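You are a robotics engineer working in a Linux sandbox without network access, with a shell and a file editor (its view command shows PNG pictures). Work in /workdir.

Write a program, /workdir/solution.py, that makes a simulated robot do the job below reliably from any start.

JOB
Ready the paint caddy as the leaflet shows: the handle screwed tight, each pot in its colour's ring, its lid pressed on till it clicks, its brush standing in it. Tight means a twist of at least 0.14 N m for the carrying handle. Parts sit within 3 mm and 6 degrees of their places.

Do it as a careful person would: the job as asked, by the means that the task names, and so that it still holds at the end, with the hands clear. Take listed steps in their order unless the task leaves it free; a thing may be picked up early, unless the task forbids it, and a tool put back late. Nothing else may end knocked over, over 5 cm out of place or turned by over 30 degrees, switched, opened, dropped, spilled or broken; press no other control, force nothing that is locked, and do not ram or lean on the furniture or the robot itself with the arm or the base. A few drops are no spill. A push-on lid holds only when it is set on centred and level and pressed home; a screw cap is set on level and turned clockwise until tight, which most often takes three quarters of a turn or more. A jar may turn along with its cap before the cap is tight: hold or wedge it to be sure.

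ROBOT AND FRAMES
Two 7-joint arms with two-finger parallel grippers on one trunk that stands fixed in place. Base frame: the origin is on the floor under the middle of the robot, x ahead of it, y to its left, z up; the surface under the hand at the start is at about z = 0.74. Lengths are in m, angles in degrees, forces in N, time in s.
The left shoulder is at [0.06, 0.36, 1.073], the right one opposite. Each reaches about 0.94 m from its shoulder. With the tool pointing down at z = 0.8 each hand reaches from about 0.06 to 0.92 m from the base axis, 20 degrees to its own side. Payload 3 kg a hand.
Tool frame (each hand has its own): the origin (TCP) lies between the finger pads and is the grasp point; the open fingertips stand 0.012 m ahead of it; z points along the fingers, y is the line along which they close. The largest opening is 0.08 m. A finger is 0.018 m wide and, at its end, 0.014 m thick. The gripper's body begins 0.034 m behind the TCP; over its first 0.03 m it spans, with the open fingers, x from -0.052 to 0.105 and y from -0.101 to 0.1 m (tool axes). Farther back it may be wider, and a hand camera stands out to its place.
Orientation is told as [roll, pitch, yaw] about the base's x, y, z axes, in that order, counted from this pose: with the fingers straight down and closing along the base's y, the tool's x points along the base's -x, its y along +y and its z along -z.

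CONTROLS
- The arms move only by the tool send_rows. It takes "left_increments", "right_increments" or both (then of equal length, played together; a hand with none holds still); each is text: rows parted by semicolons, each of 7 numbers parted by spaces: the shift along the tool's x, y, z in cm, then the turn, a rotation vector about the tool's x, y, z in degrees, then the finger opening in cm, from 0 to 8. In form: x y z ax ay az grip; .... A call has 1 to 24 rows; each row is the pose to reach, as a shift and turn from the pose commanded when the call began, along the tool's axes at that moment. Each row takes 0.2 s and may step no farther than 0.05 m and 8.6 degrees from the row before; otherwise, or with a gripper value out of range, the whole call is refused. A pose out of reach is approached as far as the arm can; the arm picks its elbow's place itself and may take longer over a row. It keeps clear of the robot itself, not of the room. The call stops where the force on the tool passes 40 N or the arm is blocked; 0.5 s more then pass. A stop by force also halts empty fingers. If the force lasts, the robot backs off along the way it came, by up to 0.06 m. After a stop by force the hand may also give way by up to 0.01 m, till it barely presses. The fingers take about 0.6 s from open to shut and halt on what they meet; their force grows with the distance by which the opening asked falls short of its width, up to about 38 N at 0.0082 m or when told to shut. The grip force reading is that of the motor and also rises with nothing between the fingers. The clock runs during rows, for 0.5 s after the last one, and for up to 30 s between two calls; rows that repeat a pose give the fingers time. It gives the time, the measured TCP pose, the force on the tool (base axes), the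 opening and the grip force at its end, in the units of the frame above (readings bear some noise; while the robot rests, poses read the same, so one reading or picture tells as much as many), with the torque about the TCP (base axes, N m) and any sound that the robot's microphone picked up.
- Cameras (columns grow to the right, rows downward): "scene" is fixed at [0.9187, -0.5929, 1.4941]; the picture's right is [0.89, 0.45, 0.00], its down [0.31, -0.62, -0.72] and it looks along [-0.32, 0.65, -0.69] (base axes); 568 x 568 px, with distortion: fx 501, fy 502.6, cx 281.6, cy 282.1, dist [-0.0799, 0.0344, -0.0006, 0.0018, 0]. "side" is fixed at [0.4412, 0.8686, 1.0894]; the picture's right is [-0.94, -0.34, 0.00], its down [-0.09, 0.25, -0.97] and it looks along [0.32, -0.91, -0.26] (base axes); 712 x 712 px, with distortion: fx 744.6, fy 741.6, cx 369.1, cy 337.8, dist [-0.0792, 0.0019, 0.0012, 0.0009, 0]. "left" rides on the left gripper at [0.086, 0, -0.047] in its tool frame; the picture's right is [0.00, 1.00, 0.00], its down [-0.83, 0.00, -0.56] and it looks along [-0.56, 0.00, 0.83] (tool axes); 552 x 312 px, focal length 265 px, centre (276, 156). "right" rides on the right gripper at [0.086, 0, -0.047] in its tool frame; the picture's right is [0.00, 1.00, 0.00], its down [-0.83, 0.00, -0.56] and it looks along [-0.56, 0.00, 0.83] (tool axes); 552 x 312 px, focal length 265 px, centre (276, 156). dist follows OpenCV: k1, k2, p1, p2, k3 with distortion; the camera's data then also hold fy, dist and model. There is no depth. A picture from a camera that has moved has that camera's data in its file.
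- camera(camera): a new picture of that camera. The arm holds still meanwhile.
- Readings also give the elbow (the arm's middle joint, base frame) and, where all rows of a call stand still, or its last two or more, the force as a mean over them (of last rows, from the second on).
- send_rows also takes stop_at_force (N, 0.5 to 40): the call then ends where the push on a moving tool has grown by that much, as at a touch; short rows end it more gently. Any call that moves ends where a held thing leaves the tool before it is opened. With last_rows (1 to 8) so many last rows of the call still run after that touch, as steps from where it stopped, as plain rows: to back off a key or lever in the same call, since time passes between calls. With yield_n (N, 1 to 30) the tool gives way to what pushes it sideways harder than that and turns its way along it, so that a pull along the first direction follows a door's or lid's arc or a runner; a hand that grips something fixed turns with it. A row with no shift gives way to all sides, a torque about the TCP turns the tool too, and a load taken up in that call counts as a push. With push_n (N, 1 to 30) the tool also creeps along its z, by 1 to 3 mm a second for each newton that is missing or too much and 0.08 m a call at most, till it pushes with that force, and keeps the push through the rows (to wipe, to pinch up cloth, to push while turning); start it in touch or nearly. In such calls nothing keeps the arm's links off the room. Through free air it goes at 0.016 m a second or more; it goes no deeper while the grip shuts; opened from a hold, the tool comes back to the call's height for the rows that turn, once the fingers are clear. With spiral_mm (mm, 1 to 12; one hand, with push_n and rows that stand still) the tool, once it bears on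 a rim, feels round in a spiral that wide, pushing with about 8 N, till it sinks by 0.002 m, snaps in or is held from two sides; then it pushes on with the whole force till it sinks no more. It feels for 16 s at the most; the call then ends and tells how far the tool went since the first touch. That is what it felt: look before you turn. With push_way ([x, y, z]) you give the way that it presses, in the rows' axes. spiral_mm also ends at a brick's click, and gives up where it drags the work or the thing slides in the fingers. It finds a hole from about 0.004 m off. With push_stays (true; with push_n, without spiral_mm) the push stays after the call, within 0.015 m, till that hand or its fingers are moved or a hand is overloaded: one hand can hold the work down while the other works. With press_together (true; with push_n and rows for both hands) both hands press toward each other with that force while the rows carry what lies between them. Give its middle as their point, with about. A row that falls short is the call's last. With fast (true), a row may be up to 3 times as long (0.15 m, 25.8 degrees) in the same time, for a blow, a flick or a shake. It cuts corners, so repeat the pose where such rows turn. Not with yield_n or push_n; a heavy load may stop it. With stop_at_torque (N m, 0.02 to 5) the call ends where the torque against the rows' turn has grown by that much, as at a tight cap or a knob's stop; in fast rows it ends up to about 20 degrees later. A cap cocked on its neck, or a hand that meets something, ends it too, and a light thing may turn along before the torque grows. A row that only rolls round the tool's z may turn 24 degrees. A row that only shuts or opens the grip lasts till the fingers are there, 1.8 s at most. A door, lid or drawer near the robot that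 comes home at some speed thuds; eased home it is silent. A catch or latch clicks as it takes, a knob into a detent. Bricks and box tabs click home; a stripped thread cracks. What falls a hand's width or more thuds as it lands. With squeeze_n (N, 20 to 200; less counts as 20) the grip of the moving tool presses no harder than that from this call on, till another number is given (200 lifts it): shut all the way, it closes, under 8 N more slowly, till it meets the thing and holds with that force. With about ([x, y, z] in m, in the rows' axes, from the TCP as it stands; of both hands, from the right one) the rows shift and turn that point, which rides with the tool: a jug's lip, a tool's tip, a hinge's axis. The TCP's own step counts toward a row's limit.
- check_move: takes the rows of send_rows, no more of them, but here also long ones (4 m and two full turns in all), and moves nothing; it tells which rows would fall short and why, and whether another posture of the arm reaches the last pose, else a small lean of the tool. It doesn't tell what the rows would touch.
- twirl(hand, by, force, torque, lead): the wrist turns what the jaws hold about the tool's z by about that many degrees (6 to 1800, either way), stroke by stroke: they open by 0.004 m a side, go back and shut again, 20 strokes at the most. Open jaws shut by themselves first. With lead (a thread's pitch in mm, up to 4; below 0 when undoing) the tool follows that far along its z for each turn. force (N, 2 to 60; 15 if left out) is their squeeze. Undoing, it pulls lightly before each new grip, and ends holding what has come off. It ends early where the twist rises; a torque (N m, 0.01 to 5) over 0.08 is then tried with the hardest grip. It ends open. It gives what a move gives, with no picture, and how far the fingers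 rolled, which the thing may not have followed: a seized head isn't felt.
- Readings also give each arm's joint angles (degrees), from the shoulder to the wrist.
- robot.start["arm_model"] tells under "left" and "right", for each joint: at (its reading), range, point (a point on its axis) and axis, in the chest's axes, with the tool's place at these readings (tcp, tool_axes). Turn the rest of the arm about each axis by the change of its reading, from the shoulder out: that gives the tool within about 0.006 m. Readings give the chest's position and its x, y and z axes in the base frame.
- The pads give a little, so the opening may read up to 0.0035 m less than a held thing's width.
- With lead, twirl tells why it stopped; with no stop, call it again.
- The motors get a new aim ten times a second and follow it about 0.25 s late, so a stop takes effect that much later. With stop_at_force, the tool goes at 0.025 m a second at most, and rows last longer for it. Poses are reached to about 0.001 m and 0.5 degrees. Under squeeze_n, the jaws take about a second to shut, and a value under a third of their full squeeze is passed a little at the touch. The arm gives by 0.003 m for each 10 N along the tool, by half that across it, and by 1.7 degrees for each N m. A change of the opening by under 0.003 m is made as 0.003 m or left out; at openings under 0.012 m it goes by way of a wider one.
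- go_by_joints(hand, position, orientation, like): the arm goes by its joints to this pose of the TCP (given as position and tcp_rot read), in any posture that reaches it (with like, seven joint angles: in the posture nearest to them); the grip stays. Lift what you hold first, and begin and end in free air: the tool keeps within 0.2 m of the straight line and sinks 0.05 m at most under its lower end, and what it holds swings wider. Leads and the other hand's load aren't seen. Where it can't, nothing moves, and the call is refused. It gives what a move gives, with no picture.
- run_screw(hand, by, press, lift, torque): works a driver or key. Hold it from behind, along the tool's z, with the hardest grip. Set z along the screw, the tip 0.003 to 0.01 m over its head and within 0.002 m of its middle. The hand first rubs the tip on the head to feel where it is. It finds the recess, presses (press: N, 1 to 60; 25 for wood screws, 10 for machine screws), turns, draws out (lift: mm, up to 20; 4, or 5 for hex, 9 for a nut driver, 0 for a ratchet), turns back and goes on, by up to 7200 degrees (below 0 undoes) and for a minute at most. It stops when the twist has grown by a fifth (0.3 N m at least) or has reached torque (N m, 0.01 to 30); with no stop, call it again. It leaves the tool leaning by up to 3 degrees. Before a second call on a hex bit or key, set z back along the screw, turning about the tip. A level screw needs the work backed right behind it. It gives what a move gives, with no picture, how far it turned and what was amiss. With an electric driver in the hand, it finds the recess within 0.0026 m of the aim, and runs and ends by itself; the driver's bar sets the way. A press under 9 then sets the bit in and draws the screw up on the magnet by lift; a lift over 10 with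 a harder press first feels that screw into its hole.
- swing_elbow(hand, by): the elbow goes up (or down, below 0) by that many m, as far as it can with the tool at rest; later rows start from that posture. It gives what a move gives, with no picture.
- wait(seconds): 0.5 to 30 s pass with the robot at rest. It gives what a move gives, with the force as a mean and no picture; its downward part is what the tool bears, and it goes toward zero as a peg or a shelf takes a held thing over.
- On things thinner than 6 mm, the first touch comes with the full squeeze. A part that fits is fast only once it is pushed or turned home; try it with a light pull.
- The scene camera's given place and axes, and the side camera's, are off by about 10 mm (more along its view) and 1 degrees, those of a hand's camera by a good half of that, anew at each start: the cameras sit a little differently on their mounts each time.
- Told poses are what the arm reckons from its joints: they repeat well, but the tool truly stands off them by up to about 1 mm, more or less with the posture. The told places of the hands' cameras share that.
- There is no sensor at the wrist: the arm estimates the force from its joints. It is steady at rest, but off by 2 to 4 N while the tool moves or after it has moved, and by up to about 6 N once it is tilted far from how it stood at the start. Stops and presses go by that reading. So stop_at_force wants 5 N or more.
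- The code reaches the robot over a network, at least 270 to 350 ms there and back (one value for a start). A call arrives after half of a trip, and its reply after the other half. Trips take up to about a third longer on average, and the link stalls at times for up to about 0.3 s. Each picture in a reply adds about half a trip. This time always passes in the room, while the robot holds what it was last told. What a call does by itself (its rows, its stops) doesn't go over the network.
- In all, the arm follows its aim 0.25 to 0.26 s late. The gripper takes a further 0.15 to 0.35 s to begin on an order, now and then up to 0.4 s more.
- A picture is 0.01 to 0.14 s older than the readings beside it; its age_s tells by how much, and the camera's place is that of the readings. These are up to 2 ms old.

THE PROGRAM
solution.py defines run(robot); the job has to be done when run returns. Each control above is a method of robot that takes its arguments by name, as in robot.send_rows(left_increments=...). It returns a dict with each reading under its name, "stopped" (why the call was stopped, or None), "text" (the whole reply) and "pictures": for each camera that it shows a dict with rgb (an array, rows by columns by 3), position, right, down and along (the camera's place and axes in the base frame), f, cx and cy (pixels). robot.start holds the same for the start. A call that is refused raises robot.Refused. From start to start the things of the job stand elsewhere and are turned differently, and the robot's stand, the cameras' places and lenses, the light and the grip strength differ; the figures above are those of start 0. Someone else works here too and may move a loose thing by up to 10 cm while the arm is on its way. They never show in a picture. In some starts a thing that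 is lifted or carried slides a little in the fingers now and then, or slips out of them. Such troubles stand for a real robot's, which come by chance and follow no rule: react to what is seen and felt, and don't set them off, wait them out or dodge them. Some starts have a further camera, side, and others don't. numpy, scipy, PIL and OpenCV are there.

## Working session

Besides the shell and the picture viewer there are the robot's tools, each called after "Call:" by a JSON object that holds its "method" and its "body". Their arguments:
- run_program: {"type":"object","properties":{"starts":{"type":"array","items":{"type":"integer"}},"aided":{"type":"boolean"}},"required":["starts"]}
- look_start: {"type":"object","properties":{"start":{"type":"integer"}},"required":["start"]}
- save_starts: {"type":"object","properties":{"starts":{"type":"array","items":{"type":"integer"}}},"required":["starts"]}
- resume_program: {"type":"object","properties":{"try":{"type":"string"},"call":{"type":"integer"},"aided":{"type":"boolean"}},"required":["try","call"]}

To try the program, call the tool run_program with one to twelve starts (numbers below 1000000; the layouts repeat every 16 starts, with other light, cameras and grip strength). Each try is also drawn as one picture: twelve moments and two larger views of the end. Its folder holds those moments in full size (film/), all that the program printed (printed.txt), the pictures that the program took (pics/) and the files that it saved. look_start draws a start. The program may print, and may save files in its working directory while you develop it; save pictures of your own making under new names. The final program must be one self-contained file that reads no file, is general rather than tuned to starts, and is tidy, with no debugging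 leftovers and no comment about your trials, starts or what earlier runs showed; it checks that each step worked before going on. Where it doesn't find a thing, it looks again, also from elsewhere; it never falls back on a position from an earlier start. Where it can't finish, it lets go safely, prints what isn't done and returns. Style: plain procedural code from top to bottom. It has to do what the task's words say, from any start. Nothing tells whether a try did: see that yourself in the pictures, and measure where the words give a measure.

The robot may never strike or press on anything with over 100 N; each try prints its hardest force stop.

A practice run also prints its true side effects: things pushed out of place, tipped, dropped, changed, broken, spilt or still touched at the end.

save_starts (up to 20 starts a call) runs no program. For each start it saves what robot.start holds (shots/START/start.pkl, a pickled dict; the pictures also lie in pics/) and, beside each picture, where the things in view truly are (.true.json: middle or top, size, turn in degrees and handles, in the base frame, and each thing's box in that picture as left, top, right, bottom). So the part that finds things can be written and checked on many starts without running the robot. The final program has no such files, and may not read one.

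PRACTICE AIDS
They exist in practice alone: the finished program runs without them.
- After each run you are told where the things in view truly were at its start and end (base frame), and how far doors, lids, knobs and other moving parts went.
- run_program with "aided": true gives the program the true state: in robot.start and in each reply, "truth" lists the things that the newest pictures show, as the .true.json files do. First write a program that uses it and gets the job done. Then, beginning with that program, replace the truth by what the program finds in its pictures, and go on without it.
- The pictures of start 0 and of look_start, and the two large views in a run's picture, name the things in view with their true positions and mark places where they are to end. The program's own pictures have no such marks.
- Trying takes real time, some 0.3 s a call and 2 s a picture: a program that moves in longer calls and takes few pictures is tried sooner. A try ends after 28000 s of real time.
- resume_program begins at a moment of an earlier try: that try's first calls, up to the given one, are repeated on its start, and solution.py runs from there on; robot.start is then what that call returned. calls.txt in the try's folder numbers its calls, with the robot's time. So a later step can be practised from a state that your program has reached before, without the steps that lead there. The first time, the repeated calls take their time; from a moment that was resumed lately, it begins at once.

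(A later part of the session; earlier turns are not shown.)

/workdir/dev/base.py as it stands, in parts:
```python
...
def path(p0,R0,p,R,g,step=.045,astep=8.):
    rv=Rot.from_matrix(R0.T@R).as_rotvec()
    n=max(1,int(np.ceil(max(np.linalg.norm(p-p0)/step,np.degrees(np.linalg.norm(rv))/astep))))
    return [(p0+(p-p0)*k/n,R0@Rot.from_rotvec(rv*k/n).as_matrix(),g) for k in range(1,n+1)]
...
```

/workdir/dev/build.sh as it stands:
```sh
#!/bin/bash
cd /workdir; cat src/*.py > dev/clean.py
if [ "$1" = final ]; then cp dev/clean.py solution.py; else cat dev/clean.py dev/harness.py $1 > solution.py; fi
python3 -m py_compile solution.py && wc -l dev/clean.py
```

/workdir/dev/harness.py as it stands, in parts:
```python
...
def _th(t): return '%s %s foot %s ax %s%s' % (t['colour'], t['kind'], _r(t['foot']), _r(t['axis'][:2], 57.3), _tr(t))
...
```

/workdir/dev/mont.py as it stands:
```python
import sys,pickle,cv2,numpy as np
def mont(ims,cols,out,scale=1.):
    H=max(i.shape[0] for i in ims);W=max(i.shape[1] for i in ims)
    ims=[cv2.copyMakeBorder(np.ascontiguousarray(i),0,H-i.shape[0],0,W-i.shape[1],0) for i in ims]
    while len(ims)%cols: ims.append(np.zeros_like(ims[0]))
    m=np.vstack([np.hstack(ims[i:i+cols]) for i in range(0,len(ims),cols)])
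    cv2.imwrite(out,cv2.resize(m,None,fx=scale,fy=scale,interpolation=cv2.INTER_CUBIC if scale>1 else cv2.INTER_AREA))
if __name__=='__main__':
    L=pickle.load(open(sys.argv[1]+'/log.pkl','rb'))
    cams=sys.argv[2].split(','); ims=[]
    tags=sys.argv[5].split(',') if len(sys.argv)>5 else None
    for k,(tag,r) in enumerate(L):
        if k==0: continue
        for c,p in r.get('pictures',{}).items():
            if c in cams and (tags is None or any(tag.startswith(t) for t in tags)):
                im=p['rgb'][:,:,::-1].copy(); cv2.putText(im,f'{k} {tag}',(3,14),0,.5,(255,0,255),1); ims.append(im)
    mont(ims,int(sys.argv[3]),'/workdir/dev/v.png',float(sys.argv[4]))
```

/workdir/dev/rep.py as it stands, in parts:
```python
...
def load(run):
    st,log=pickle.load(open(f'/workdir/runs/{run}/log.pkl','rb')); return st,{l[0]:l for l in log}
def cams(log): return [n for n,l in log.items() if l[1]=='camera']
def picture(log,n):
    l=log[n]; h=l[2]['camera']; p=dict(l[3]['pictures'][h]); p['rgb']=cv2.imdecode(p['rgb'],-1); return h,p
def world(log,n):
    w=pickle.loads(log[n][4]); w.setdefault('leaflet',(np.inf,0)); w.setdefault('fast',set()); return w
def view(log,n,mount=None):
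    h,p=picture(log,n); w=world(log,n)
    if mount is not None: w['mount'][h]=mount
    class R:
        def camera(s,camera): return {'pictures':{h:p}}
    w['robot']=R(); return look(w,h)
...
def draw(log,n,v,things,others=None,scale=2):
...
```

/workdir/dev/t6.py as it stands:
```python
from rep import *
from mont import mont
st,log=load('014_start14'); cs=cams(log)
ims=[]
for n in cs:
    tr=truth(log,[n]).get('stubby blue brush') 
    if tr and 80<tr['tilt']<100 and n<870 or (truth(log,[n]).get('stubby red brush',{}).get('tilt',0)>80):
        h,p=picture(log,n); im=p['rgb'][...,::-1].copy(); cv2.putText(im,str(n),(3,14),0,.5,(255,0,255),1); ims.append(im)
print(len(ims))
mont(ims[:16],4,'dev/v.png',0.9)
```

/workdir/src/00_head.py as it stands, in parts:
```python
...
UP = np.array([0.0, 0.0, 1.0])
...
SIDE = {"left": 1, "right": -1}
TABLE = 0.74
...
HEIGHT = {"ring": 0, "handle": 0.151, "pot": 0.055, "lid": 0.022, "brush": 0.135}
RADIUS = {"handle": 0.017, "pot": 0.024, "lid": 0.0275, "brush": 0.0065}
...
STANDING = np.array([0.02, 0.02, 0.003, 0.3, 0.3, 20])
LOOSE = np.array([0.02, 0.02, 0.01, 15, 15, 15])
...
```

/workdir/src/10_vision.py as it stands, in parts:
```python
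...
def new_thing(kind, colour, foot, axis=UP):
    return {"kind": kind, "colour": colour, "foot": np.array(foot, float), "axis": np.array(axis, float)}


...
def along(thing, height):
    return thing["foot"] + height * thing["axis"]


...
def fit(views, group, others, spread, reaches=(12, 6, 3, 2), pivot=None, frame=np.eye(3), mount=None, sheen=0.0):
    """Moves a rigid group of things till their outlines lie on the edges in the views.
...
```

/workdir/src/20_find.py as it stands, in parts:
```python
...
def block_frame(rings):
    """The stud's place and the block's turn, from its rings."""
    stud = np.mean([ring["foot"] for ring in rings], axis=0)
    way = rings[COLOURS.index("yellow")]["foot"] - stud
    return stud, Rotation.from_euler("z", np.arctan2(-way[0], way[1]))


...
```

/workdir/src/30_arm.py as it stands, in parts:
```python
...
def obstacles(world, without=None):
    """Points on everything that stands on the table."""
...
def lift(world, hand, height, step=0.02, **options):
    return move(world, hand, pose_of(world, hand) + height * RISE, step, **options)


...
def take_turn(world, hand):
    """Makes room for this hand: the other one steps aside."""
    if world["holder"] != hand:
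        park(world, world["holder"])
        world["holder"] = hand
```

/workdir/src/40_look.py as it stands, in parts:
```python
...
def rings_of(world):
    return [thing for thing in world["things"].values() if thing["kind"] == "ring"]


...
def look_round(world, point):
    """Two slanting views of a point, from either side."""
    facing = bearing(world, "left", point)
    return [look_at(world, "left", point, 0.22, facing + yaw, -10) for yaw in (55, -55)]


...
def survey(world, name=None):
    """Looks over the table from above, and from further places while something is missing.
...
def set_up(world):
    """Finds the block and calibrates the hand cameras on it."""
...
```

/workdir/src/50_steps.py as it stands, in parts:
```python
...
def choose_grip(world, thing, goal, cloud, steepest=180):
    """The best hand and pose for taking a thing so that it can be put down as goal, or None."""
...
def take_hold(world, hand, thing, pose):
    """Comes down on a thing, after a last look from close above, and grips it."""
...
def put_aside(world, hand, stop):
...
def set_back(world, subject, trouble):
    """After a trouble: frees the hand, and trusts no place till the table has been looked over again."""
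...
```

View /workdir/dev/v.png

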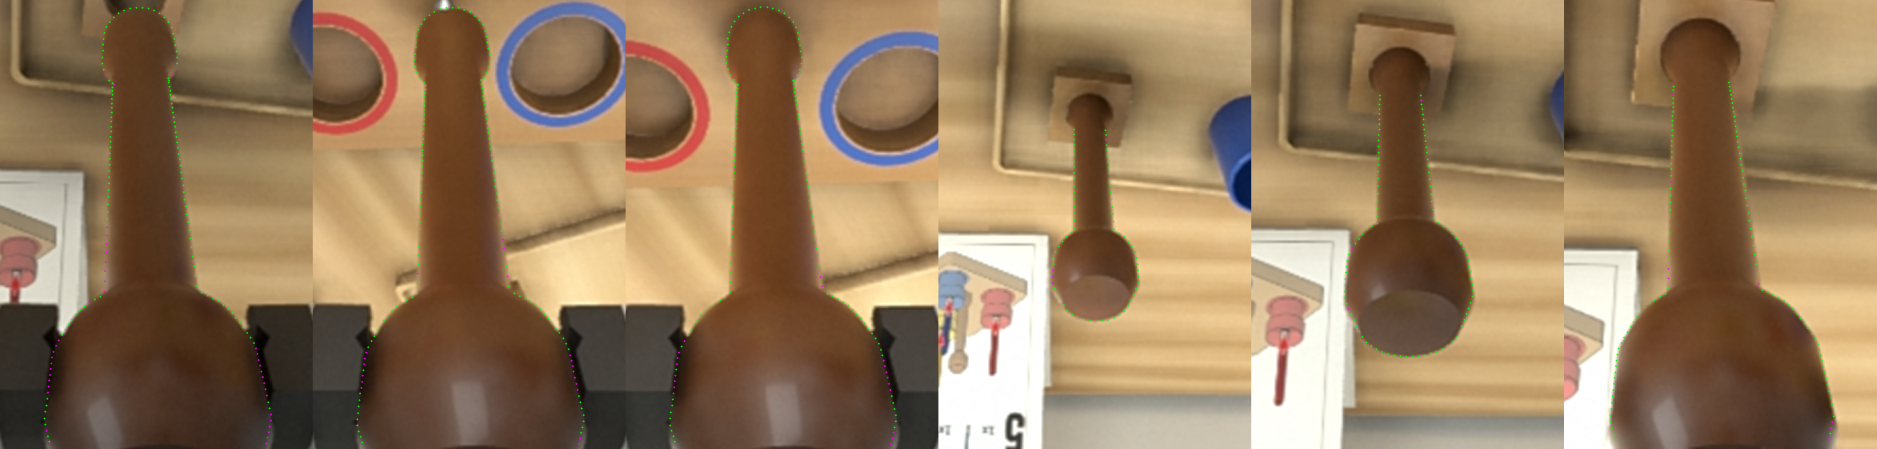

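```bash
cd /workdir; python3 dev/t6.py
```

```text
44
```

View /workdir/dev/v.png

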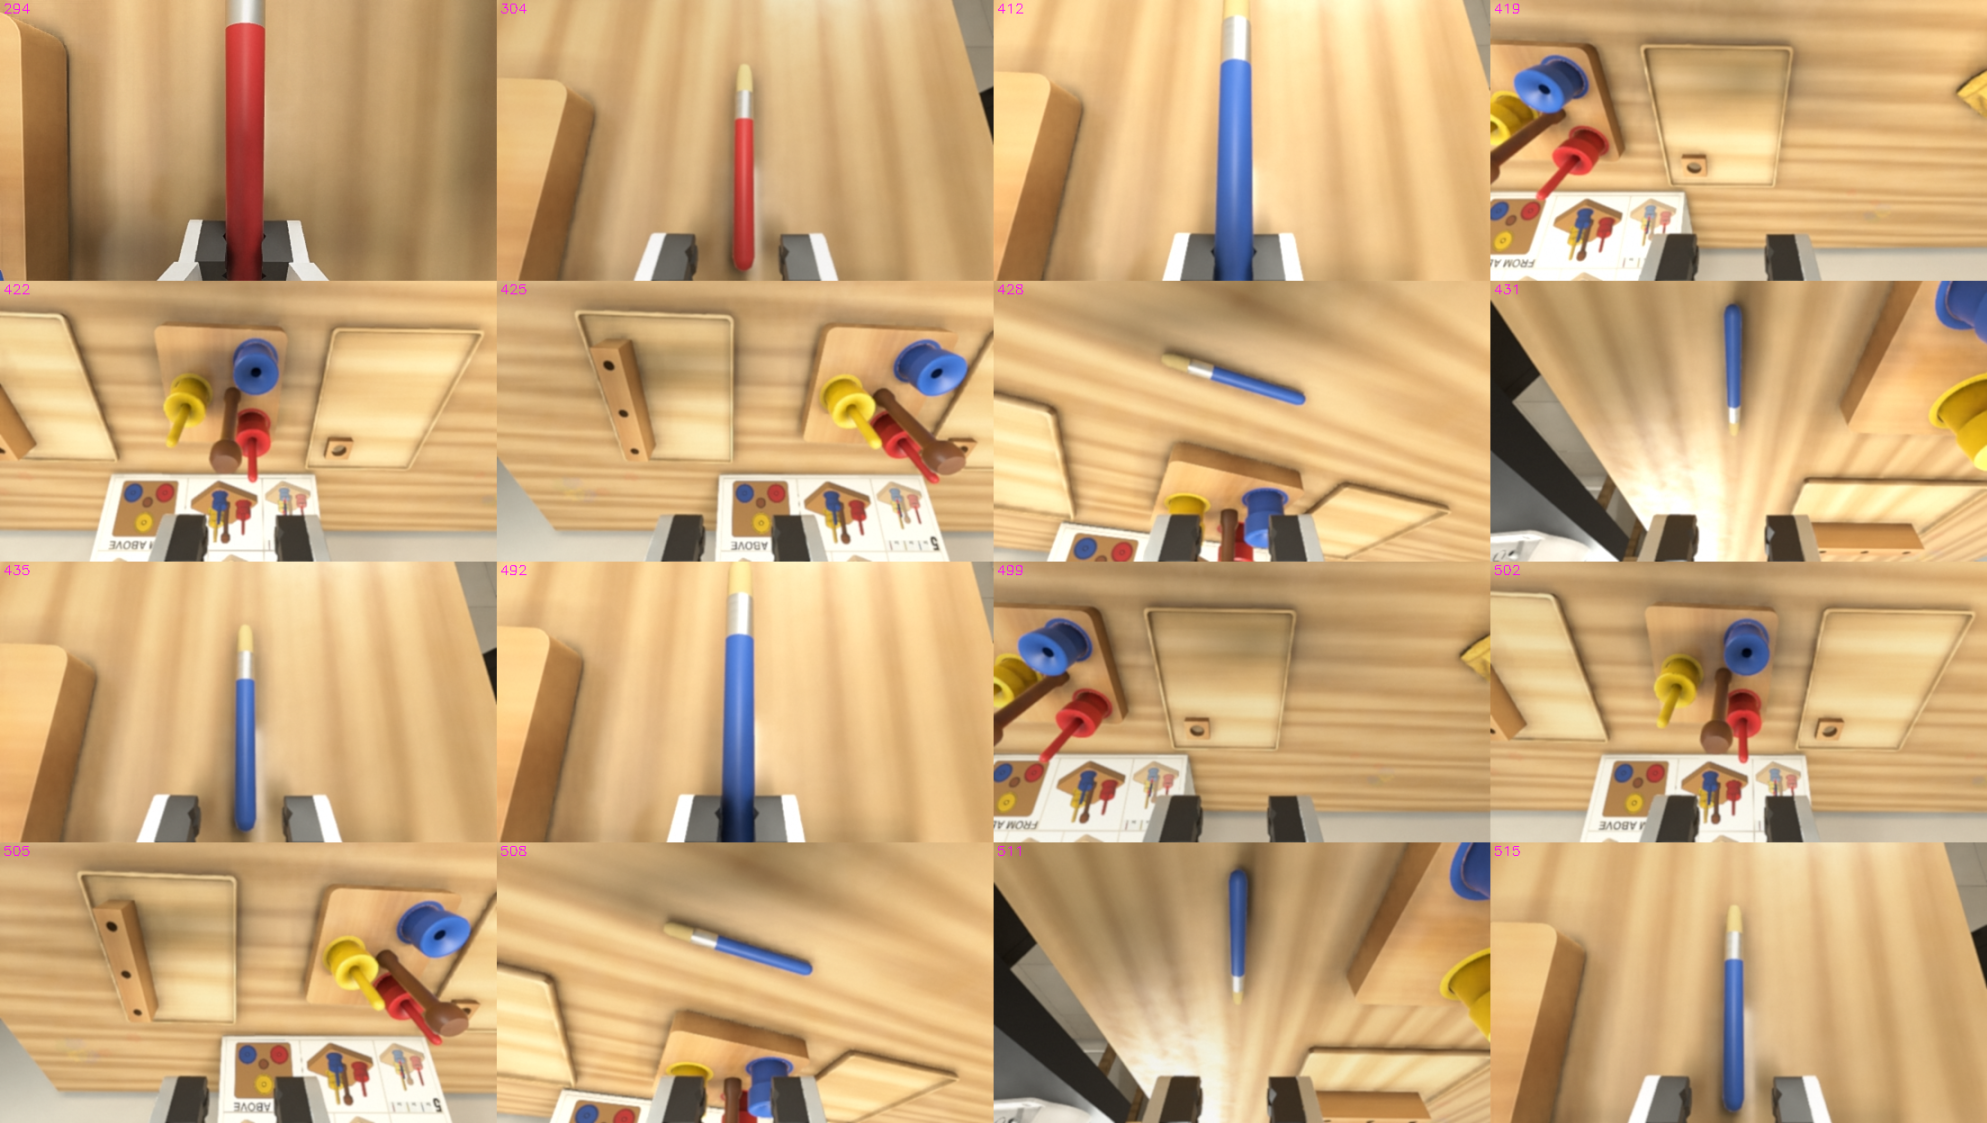

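```bash
cd /workdir; cat > dev/sc1.py <<'E'


def _world(robot):
    start = robot.start
    return {"robot": robot, "reading": start, "arms": start["arm_model"], "chest": np.array(start["chest position"]),
             "opening": {hand: start[hand + "_opening"] for hand in SIDE}, "holder": "right", "load": None,
             "mount": {hand: np.zeros(6) for hand in SIDE}, "calibrated": set(), "clicks": 0, "fast": set(),
             "table": TABLE, "leaflet": (np.inf, 0), "things": {}, "fixtures": {}, "missing": [], "stale": True}
def _shift(w, name, lying):
    th = w['things'][name]; cloud = obstacles(w, th); kind, colour = name
    stud = block_frame(rings_of(w))[0]
    spots = [np.array([x, y, w['table']]) for x in (0.45, 0.5, 0.42) for y in (0.15, 0.25, 0.05, 0.35, -0.05, 0.45, -0.15)]
    spots = [s for s in spots if np.linalg.norm(cloud[:, :2] - s[:2], axis=1).min() > 0.07][:4]
    axes = [np.array([np.cos(a), np.sin(a), 0]) for a in np.radians([90, -90, 0, 180])]
    stops = [new_thing(kind, colour, s + RADIUS[kind] * UP - HEIGHT[kind] / 2 * a, a) for s in spots for a in axes] if lying else [new_thing(kind, colour, s) for s in spots]
    for stop in stops:
        c = choose_grip(w, th, stop, cloud)
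        if c: break
    else: raise RuntimeError('no grip')
    print('SHIFT', name, lying, c, _th(stop))
    take_hold(w, c[0], th, c[1]); lift(w, c[0], 0.045); put_aside(w, c[0], stop)
    take_turn(w, 'left')
    views = look_round(w, along(th, HEIGHT[kind] / 2))
    print('  fit', fit(views, [th], list(w['things'].values()), LOOSE, (20, 10, 5, 3, 2)), _th(th))
def _flip(w, name):
    th = w['things'][name]; th.update(foot=along(th, HEIGHT[th['kind']]), axis=-th['axis'])
def _run(robot):
    w = _world(robot); set_up(w); survey(w)
    for name, steps in ((('pot', 'red'), 2), (('lid', 'yellow'), 2), (('pot', 'blue'), 1), (('handle', 'brown'), 1)):
        try:
            _shift(w, name, True)
            if steps == 2: _flip(w, name); _shift(w, name, False)
        except RuntimeError as e:
            set_back(w, str(name), e); survey(w)
    survey(w)
E
dev/build.sh dev/sc1.py
```

```text
1209 dev/clean.py
```

Call:
{"method": "run_program", "body": {"starts": [2], "aided": true}}

```text
start 2: the program ran to its end; ended at 380 s after 212 calls; force stops 0; side effects: none; picture: runs/015_start2/film.png
truly, at the start (base frame, m): paint caddy block middle [0.657, 0.212, 0.762], turned 23.0 degrees; red paint pot middle [0.609, 0.493, 0.771], turned -14.0 degrees; stubby red brush middle [0.728, -0.122, 0.811], turned -94.0 degrees; yellow paint pot middle [0.594, 0.411, 0.771], turned -87.0 degrees; stubby yellow brush middle [0.578, -0.111, 0.811], turned -94.0 degrees; blue paint pot middle [0.745, 0.513, 0.771], turned -87.0 degrees; stubby blue brush middle [0.653, -0.117, 0.811], turned -94.0 degrees; carrying handle middle [0.744, 0.413, 0.819], turned 93.0 degrees; red funnel lid middle [0.649, -0.056, 0.755], turned 105.0 degrees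; yellow funnel lid middle [0.574, -0.012, 0.755], turned 86.0 degrees; blue funnel lid middle [0.746, -0.023, 0.755], turned 86.0 degrees; paint pot tray middle [0.662, 0.459, 0.749], turned -87.0 degrees; lid and brush tray middle [0.657, -0.059, 0.764], turned -94.0 degrees; paint caddy leaflet middle [0.92, 0.226, 0.873], turned -89.0 degrees
truly, at the end (base frame, m): paint caddy block middle [0.657, 0.212, 0.762], turned 23.0 degrees; red paint pot middle [0.449, 0.148, 0.767], turned -145.0 degrees; stubby red brush middle [0.728, -0.122, 0.811], turned -94.0 degrees; yellow paint pot middle [0.594, 0.411, 0.771], turned -87.0 degrees; stubby yellow brush middle [0.578, -0.111, 0.811], turned -94.0 degrees; blue paint pot middle [0.745, 0.513, 0.771], turned -87.0 degrees; stubby blue brush middle [0.653, -0.117, 0.811], turned -94.0 degrees; carrying handle middle [0.451, 0.048, 0.755], turned 43.0 degrees; red funnel lid middle [0.649, -0.056, 0.755], turned 105.0 degrees; yellow funnel lid middle [0.452, 0.25, 0.768], turned -180.0 degrees; blue funnel lid middle [0.746, -0.023, 0.755], turned 86.0 degrees; paint caddy leaflet middle [0.92, 0.226, 0.873], turned -89.0 degrees; paint pot tray middle [0.662, 0.459, 0.749], turned -87.0 degrees
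SHIFT ('pot', 'red') True ('left', array([  0.60983056,   0.49357827,   0.78666143,   0.        ,
SHIFT ('pot', 'red') False ('left', array([  0.45135937,   0.14098155,   0.7642244 ,   0.        ,
SHIFT ('lid', 'yellow') True ('left', array([ 5.74670862e-01, -1.12811947e-02,  7.64183831e-01,  0.00000000e+00,
('lid', 'yellow'): no grip
SHIFT ('pot', 'blue') True ('left', array([  0.74621246,   0.51367632,   0.78808815,   0.        ,
('pot', 'blue'): it is no longer where it was
SHIFT ('handle', 'brown') True ('left', array([  0.74463103,   0.41334775,   0.8788349 ,   0.        ,
real 539 calls 212
```

```bash
cd /workdir; grep -v "^  #[0-9]" runs/015_start2/full.txt | grep -v "^  #   " | cut -c1-220; cat > dev/t6.py <<'E'
from rep import *
from mont import mont
st,log=load(sys.argv[1]); cs=[n for n in cams(log) if n>=int(sys.argv[2]) and n<=int(sys.argv[3])]
ims=[]
for n in cs:
    h,p=picture(log,n); im=p['rgb'][...,::-1].copy(); cv2.putText(im,str(n),(3,14),0,.5,(255,0,255),1); ims.append(im)
print(cs)
mont(ims,int(sys.argv[4]),'dev/v.png',float(sys.argv[5]))
E
python3 dev/t6.py 015_start2 50 300 5 0.72
```

```text
  stock 1.8s missing [] leaflet [0.83 0.22] 
  calibrated right -2.1 3.6 12.8 5.4 1.7 2.8 stud 663.5 198.9 770.6 share 1.00
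  calibrated left -2.4 -4.4 -6.8 3.0 3.5 6.2 stud 662.9 198.6 770.4 share 1.00
  stock 1.8s missing [] leaflet [0.825 0.22 ] 
SHIFT ('pot', 'red') True ('left', array([  0.60983056,   0.49357827,   0.78666143,   0.        ,
       -40.        , -50.        ])) red pot foot 450.0 122.5 764.4 ax 0.0 57.3 | true 609 493 771 tilt 0 err -159.0 -343.0 -6.6
  see ok 0.93 n 150 red pot foot 609.2 493.3 744.4 ax -0.2 0.0 | true 609 493 771 tilt 0 err 0.1 0.3 0.9
  held 0.92 n 99 in hand 28.1 0.5 33.9 slant -40.0 red pot foot 609.1 493.8 744.3 ax -0.2 0.1 | true 609 493 771 tilt 0 err 0.0 0.9 0.8
  load share 0.96 n 99 in hand 28.1 0.5 33.9 slant -40.0 y -0.4 red pot foot 450.4 125.0 809.5 ax 0.8 57.3 | true 450 152 809 tilt 90 err 0.8 0.5 0.7
  touched at 0.2
  fit (np.float64(1.0), 163) red pot foot 451.3 123.0 764.2 ax 0.2 57.3 | true 451 149 764 tilt 90 err 0.4 1.5 0.2
SHIFT ('pot', 'red') False ('left', array([  0.45135937,   0.14098155,   0.7642244 ,   0.        ,
        50.        , -90.2491087 ])) red pot foot 450.0 150.0 740.4 ax 0.0 0.0 | true 451 149 764 tilt 90 err -1.0 1.0 3.9
  see ok 1.00 n 95 red pot foot 451.7 177.8 763.9 ax -0.3 -57.3 | true 451 149 764 tilt 90 err 0.6 1.3 0.1
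  held 1.00 n 86 in hand 24.7 -0.1 27.8 slant -40.3 red pot foot 452.2 177.9 764.3 ax -0.3 -57.3 | true 451 149 764 tilt 90 err 1.1 1.4 0.4
  load share 0.98 n 86 in hand 24.7 -0.1 27.8 slant -40.3 y 0.6 red pot foot 450.4 150.3 786.3 ax -0.2 0.3 | true 450 149 814 tilt 180 err 0.4 1.4 -0.2
  touched at -0.2
  fit (np.float64(1.0), 158) red pot foot 449.9 148.8 740.1 ax -0.3 0.1 | true 449 148 767 tilt 180 err 0.8 0.8 0.6
SHIFT ('lid', 'yellow') True ('left', array([ 5.74670862e-01, -1.12811947e-02,  7.64183831e-01,  0.00000000e+00,
       -3.00000000e+01, -1.00000000e+01])) yellow lid foot 450.0 239.0 767.9 ax 0.0 57.3 | true 574 -12 755 tilt 0 err -124.0 262.0 12.9
  see ok 0.96 n 127 yellow lid foot 574.0 -11.5 744.8 ax -0.1 -0.0 | true 574 -12 755 tilt 0 err -0.0 0.5 0.8
  held 0.19 n 98 in hand 8.3 -1.8 17.3 slant -30.3 yellow lid foot 574.2 -13.9 744.8 ax -0.1 -0.0 | true 574 -13 755 tilt 0 err 0.2 -0.9 0.8
  load share 0.97 n 98 in hand 7.7 0.1 17.7 slant -30.0 y 0.1 yellow lid foot 449.2 240.3 811.9 ax 0.4 57.3 | true 449 251 810 tilt 90 err 0.3 0.3 2.0
  touched at 1.0
  fit (np.float64(0.984375), 128) yellow lid foot 452.0 240.3 768.4 ax -0.7 57.3 | true 452 250 768 tilt 91 err -0.2 1.3 0.2
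('lid', 'yellow'): no grip
  stock 2.3s missing [('pot', 'red'), ('lid', 'yellow')] leaflet [0.825 0.22 ] 
  stock 6.7s missing [] leaflet [0.825 0.22 ] 
SHIFT ('pot', 'blue') True ('left', array([  0.74621246,   0.51367632,   0.78808815,   0.        ,
       -40.        , -90.        ])) blue pot foot 450.0 77.5 764.4 ax 0.0 -57.3 | true 745 513 771 tilt 0 err -295.0 -463.0 -6.6
  route 0.018 True 6.1s
  see NOT 0.44 n 150 blue pot foot 746.2 513.6 744.1 ax 0.0 0.1 | true 745 513 771 tilt 0 err 1.2 0.7 0.6
('pot', 'blue'): it is no longer where it was
  stock 2.4s missing [('pot', 'red'), ('lid', 'yellow')] leaflet [0.825 0.22 ] 
  stock 6.9s missing [] leaflet [0.825 0.22 ] 
SHIFT ('handle', 'brown') True ('left', array([  0.74463103,   0.41334775,   0.8788349 ,   0.        ,
       -50.        , -90.        ])) brown handle foot 450.0 125.5 757.4 ax 0.0 -57.3 | true 744 413 819 tilt 0 err -294.0 -363.0 -61.6
  route 0.018 True 8.1s
  see ok 0.70 n 128 brown handle foot 745.3 412.7 743.0 ax -0.3 0.0 | true 744 413 819 tilt 0 err 0.9 -0.2 -0.6
  held 0.68 n 159 in hand 103.7 0.2 86.4 slant -50.3 brown handle foot 745.0 412.9 743.0 ax 0.0 0.1 | true 744 413 820 tilt 0 err 1.0 -0.0 -1.5
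  load share 0.88 n 163 in hand 102.5 0.1 87.4 slant -49.7 y 0.0 brown handle foot 451.1 125.3 801.6 ax -0.1 -57.3 | true 450 48 804 tilt 90 err 0.9 1.8 -1.1
  touched at -1.4
  fit (np.float64(0.8776371308016878), 237) brown handle foot 451.0 125.5 753.5 ax -0.2 -57.3 | true 451 48 755 tilt 88 err -0.2 2.0 1.3
  stock 1.9s missing [('handle', 'brown'), ('pot', 'red'), ('lid', 'yellow')] leaflet [0.825 0.22 ] 
  stock 5.8s missing [] leaflet [0.825 0.22 ] 
[52, 56, 61, 68, 71, 74, 78, 82, 90, 93, 96, 100, 104, 111, 114, 118, 121, 124, 127, 130, 133, 136, 139, 142, 146, 149, 152, 155, 158, 161, 164, 167, 170, 174, 178, 185, 188, 191, 194, 197, 200, 203, 206, 209, 212]
```

View /workdir/dev/v.png

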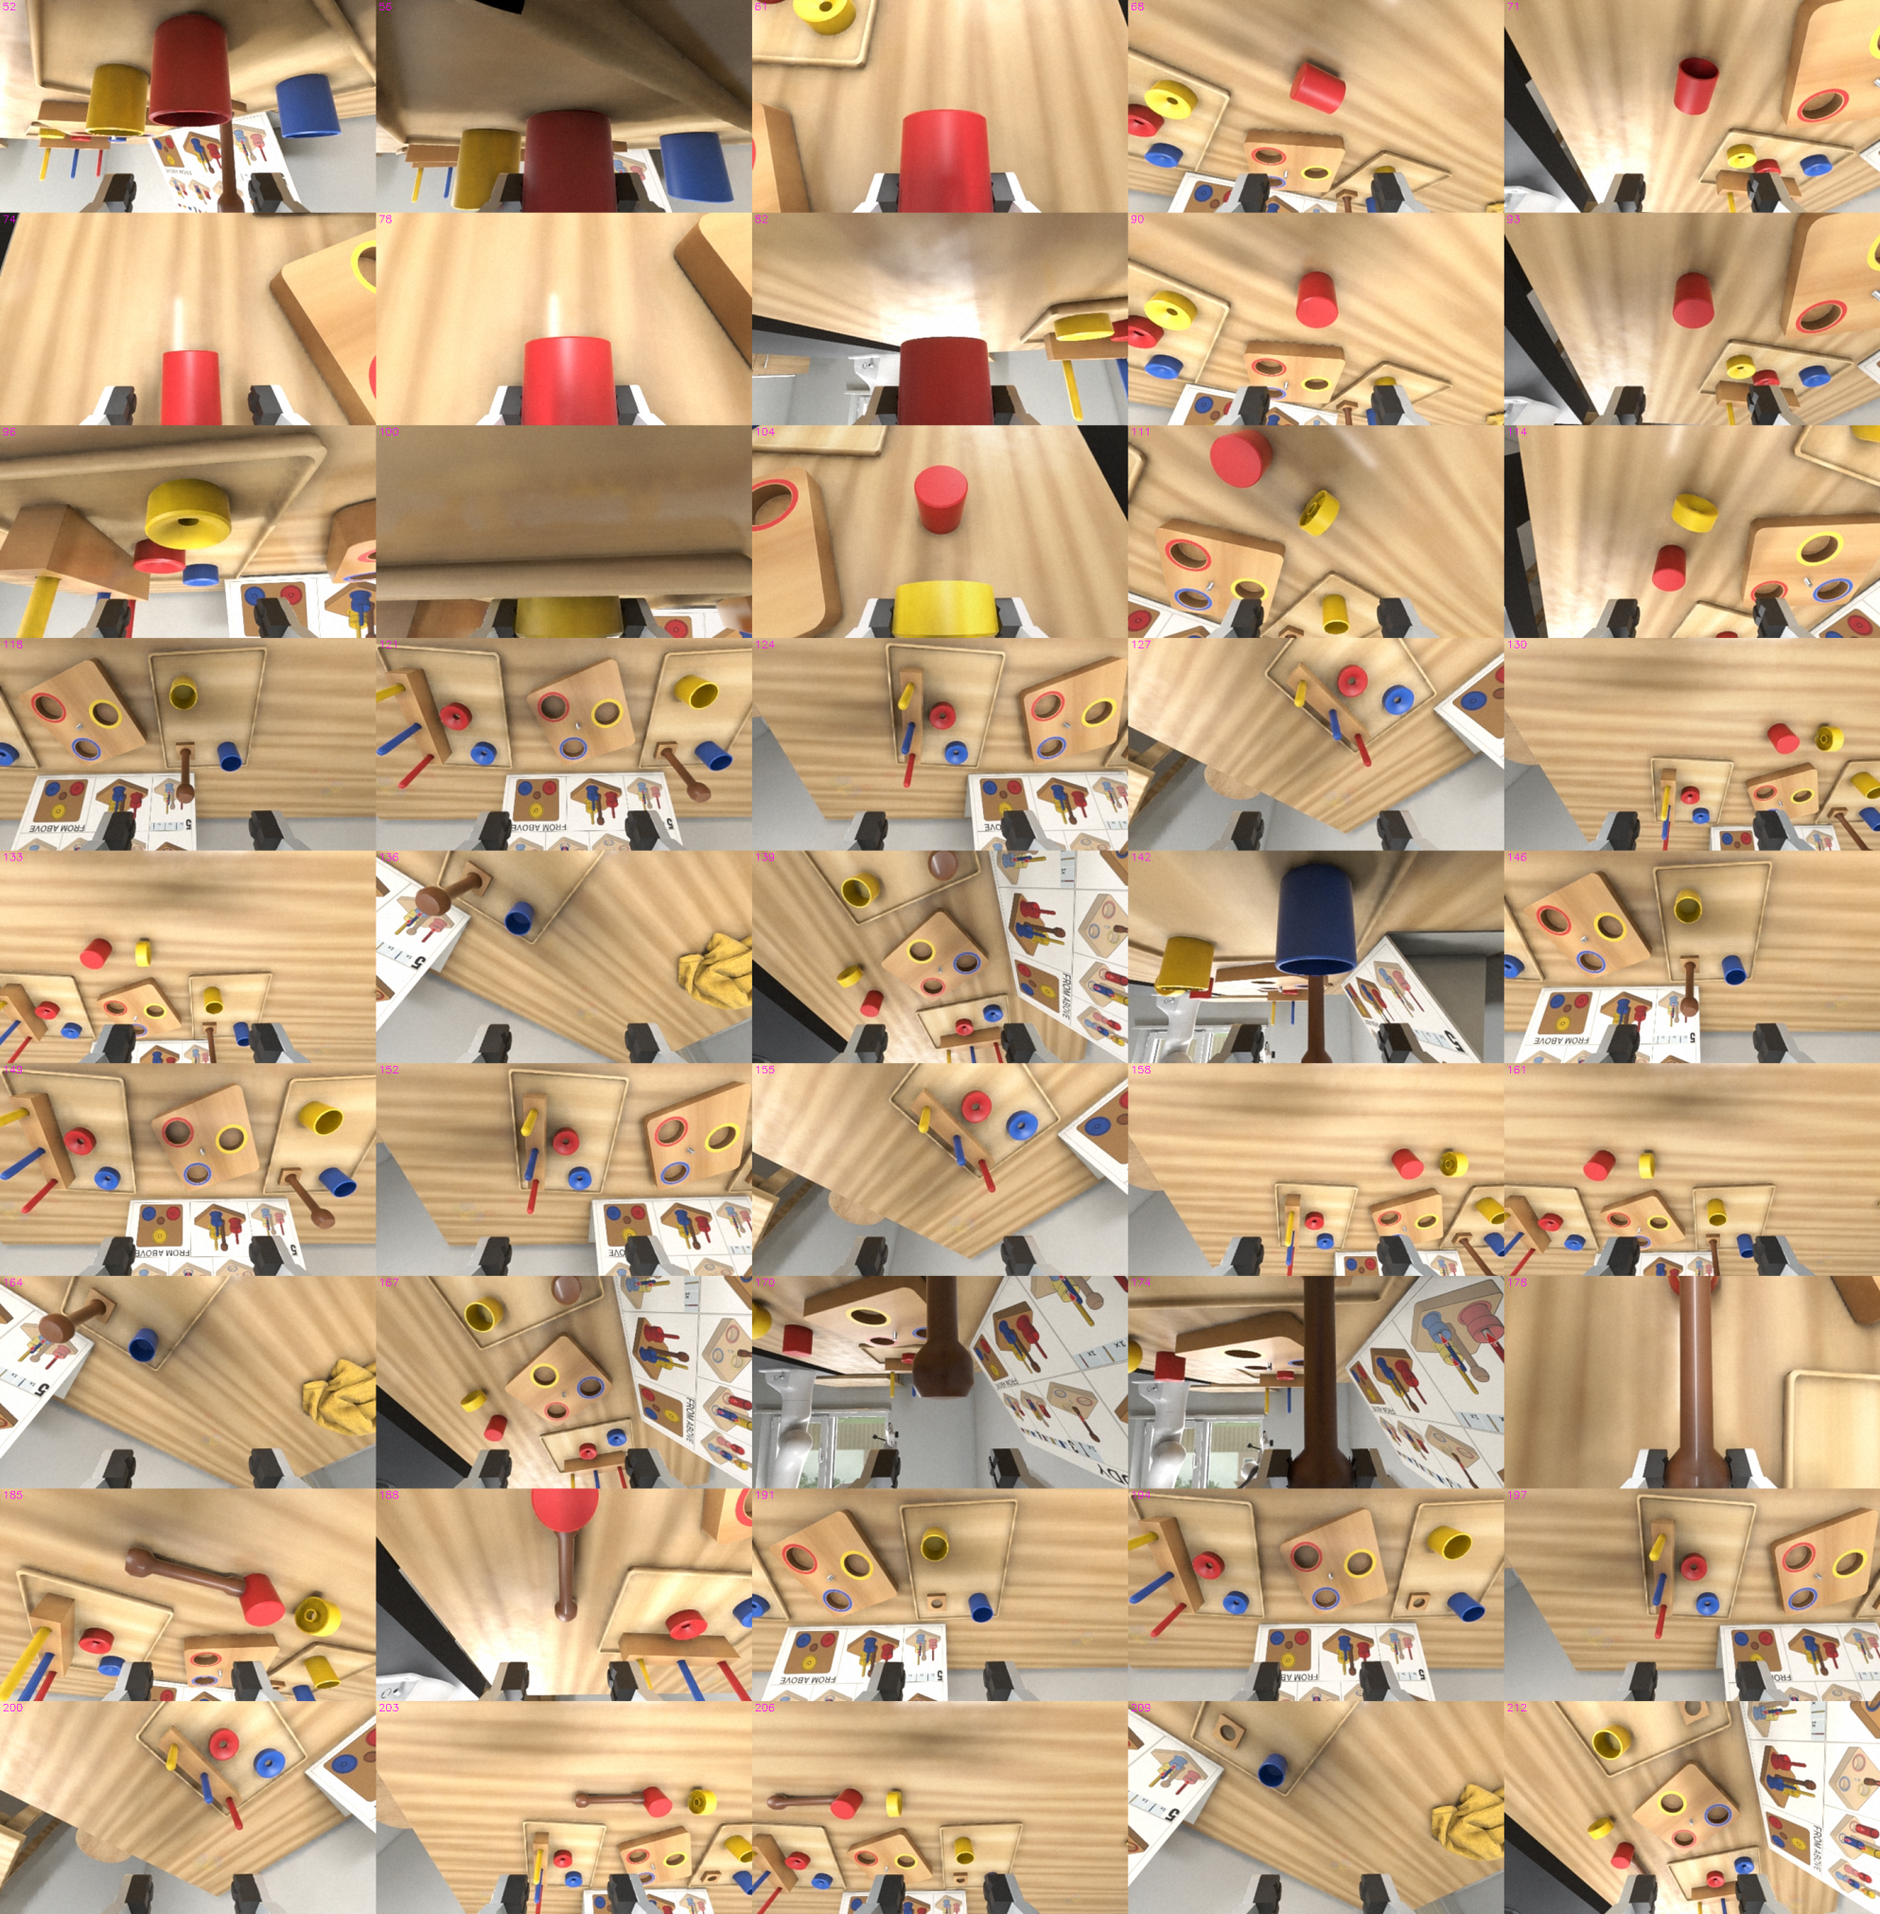

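```bash
cd /workdir; cat > dev/t7.py <<'E'
from rep import *
from mont import mont
st,log=load('015_start2')
ims=[]
for n,name in ((142,('pot','blue')),(170,('handle','brown')),(100,('lid','yellow'))):
    w=world(log,n); v=view(log,n); t=dict(w['things'][name])
    print(fit([v],[t],list(w['things'].values()),STANDING,(20,10,5,3,2)), t['foot'])
    ims.append(draw(log,n,v,[t],list(w['things'].values()),scale=2))
    ims.append(cv2.cvtColor(np.uint8(cv2.resize(v[name[1]]*(0.5+0.5*v['free']),None,fx=2,fy=2)*255),cv2.COLOR_GRAY2BGR))
mont(ims,2,'dev/v.png',0.85)
E
python3 dev/t7.py
```

```text
(np.float64(0.64), 150) [0.74478493 0.51392954 0.74441653]
(np.float64(0.6796875), 128) [0.74541864 0.41231185 0.74286249]
(np.float64(0.8181818181818182), 44) [ 0.57782608 -0.01378467  0.75081777]
```

View /workdir/dev/v.png

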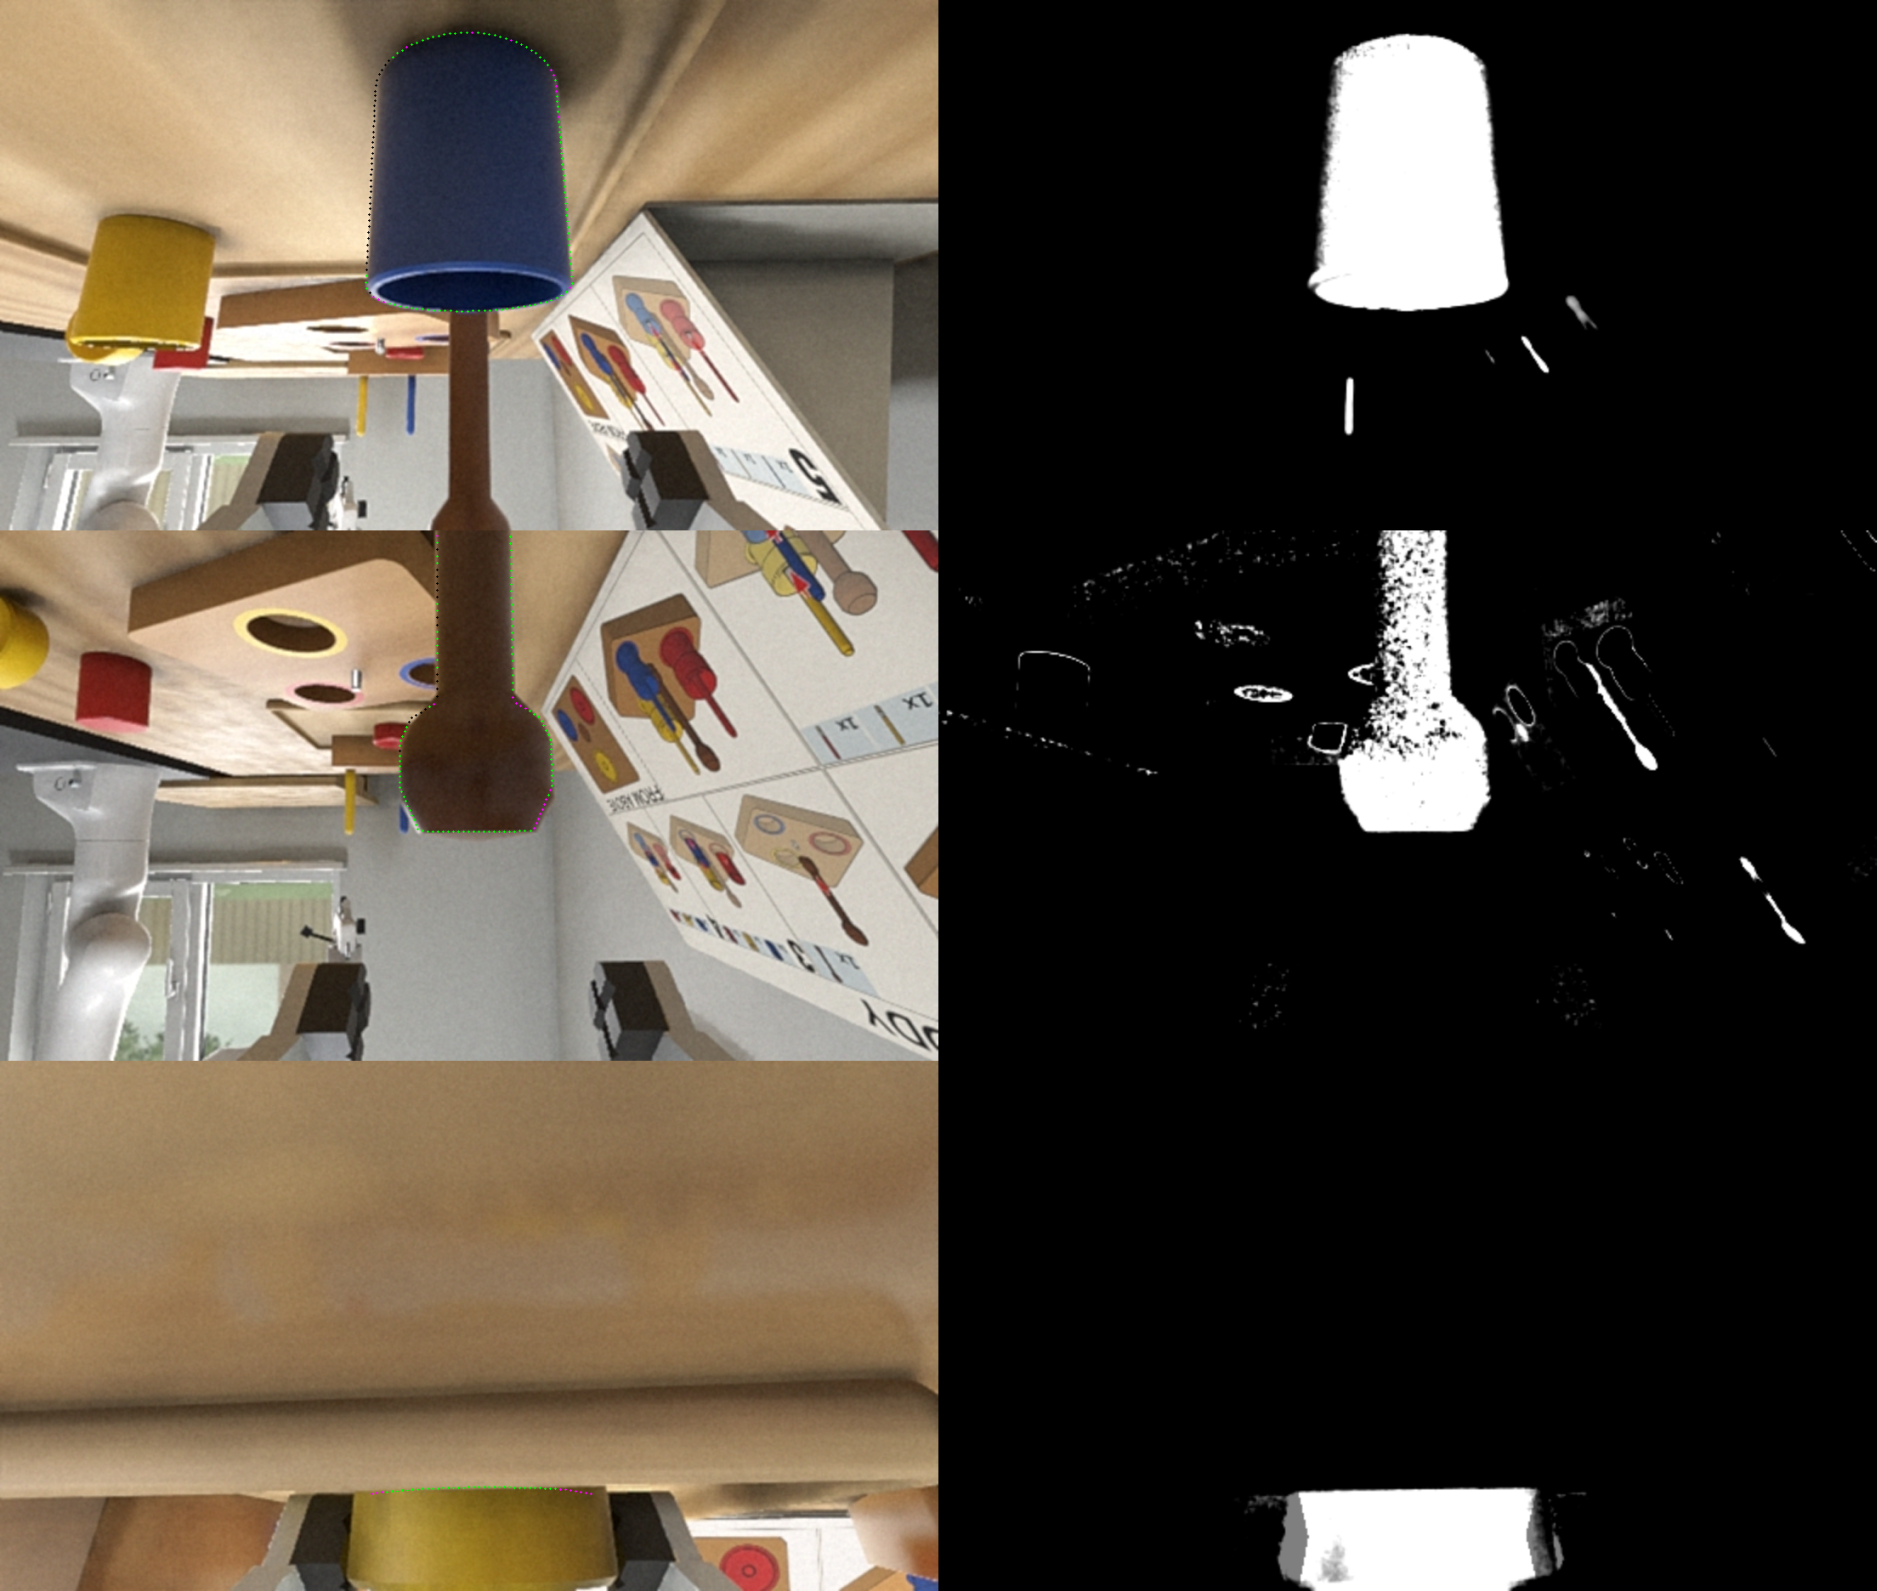

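```bash
cd /workdir; cat dev/t3.py; echo ------; cat dev/t5.py; python3 - <<'E'
import sys; sys.path.insert(0,'dev')
from rep import *
st,log=load('015_start2')
print(log[142][3]['truth'][:3])
E
```

```text
from rep import *
def cases(kind,runs):
    for run in runs:
        st,log=load(run); last=None
        for n in cams(log):
            if log[n][4] is None: continue
            w=world(log,n); l=w['load']
            key=l and (l['kind'],l['colour'])
            if l and l['kind']==kind and key!=last: yield run,log,n,w
            last=key
if __name__=='__main__':
  ims=[]
  for run,log,n,w in cases('brush',('012_start1','014_start8','014_start14')):
    v=view(log,n); l=w['load']; carry_along(l,v['tool'],v['tool_axes']); v['free'][:]=1
    s0=np.degrees(np.arctan2(l['in_hand'][1][0],-l['in_hand'][1][2]))
    pts,px,nr=outline(v,l,usable(v,l,[])); off=edge_offsets(v,l['colour'],px,nr,8)
    h=(pts-l['foot'])@l['axis']; side=abs(nr[:,0])>0.9
    res=[]
    for a,b in ((.043,.06),(.06,.075),(.075,.09),(.09,.105),(.105,.125)):
        m=side&(h>a)&(h<b); res.append('%5.2f'%(np.nanmedian(off[m&(nr[:,0]>0)])+np.nanmedian(off[m&(nr[:,0]<0)])))
    cap=np.nanmedian(off[nr[:,1]<-0.8])
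    tr=truth(log,[n])[NAMES['brush']%l['colour']]
    e0=(along(l,0.0675)-tr['centre'])@v['tool_axes']*1000
    f0=l['foot'].copy(); C.see_load(w,v); s1=np.degrees(np.arctan2(l['in_hand'][1][0],-l['in_hand'][1][2]))
    print(run,n,log[n][2]['camera'][0],l['colour'][:3],'slant %.1f->%.1f'%(s0,s1),'true tilt',tr['tilt'],'width res',*res,'cap %.1f'%cap,'prior err',e0.round(1),'tip moved',((l['foot']-f0)@v['tool_axes']*1000).round(1))
    if len(ims)<7: ims.append(picture(log,n)[1]['rgb'][:,196:356,::-1])
  cv2.imwrite('/tmp/m.png',cv2.resize(np.hstack(ims),None,fx=1.5,fy=1.5,interpolation=cv2.INTER_CUBIC))
------
from rep import *
from t3 import cases
for kind in ('handle','pot','lid','brush'):
  for run,log,n,w in cases(kind,('012_start1','014_start8','014_start14')):
    v=view(log,n); l=w['load']; carry_along(l,v['tool'],v['tool_axes'])
    s0=np.degrees(np.arctan2(l['in_hand'][1][0],-l['in_hand'][1][2])); f0=l['foot'].copy()
    g=dict(l); b=v['tool_axes'][:,1]; sh=fit_load(w,v,g,SLID,np.c_[np.cross(b,g['axis']),b,g['axis']]); s1=np.degrees(np.arctan2(g['in_hand'][1][0],-g['in_hand'][1][2]))
    end=SHAPES[kind][0][0][0]; px=np.linalg.norm(project(v,along(g,end))-project(v,along(l,end)))
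    h=dict(l); sh2=fit_load(w,v,h,NUDGED*[.5,.5,1,4,4,1],np.eye(3))
    if n<500 or run[:3]=='012': print(run[:3],n,kind,l['colour'][:3],'slid: %.2f dslant %.1f px %.1f'%(sh,s1-s0,px),((g['foot']-f0)*1000).round(1),'| grip: %.2f'%sh2,((h['foot']-f0)*1000).round(1))
[{'name': 'paint caddy block', 'centre': [0.657, 0.212, 0.762], 'size': [0.19, 0.175, 0.044], 'yaw': 23.0, 'tilt': 0, 'foot_top_z': [0.74, 0.784]}, {'name': 'red paint pot', 'centre': [0.449, 0.148, 0.767], 'size': [0.048, 0.048, 0.055], 'yaw': -145.0, 'tilt': 180, 'foot_top_z': [0.74, 0.795]}, {'name': 'stubby red brush', 'centre': [0.728, -0.122, 0.811], 'size': [0.013, 0.013, 0.135], 'yaw': -94.0, 'tilt': 0, 'foot_top_z': [0.744, 0.879]}]
```

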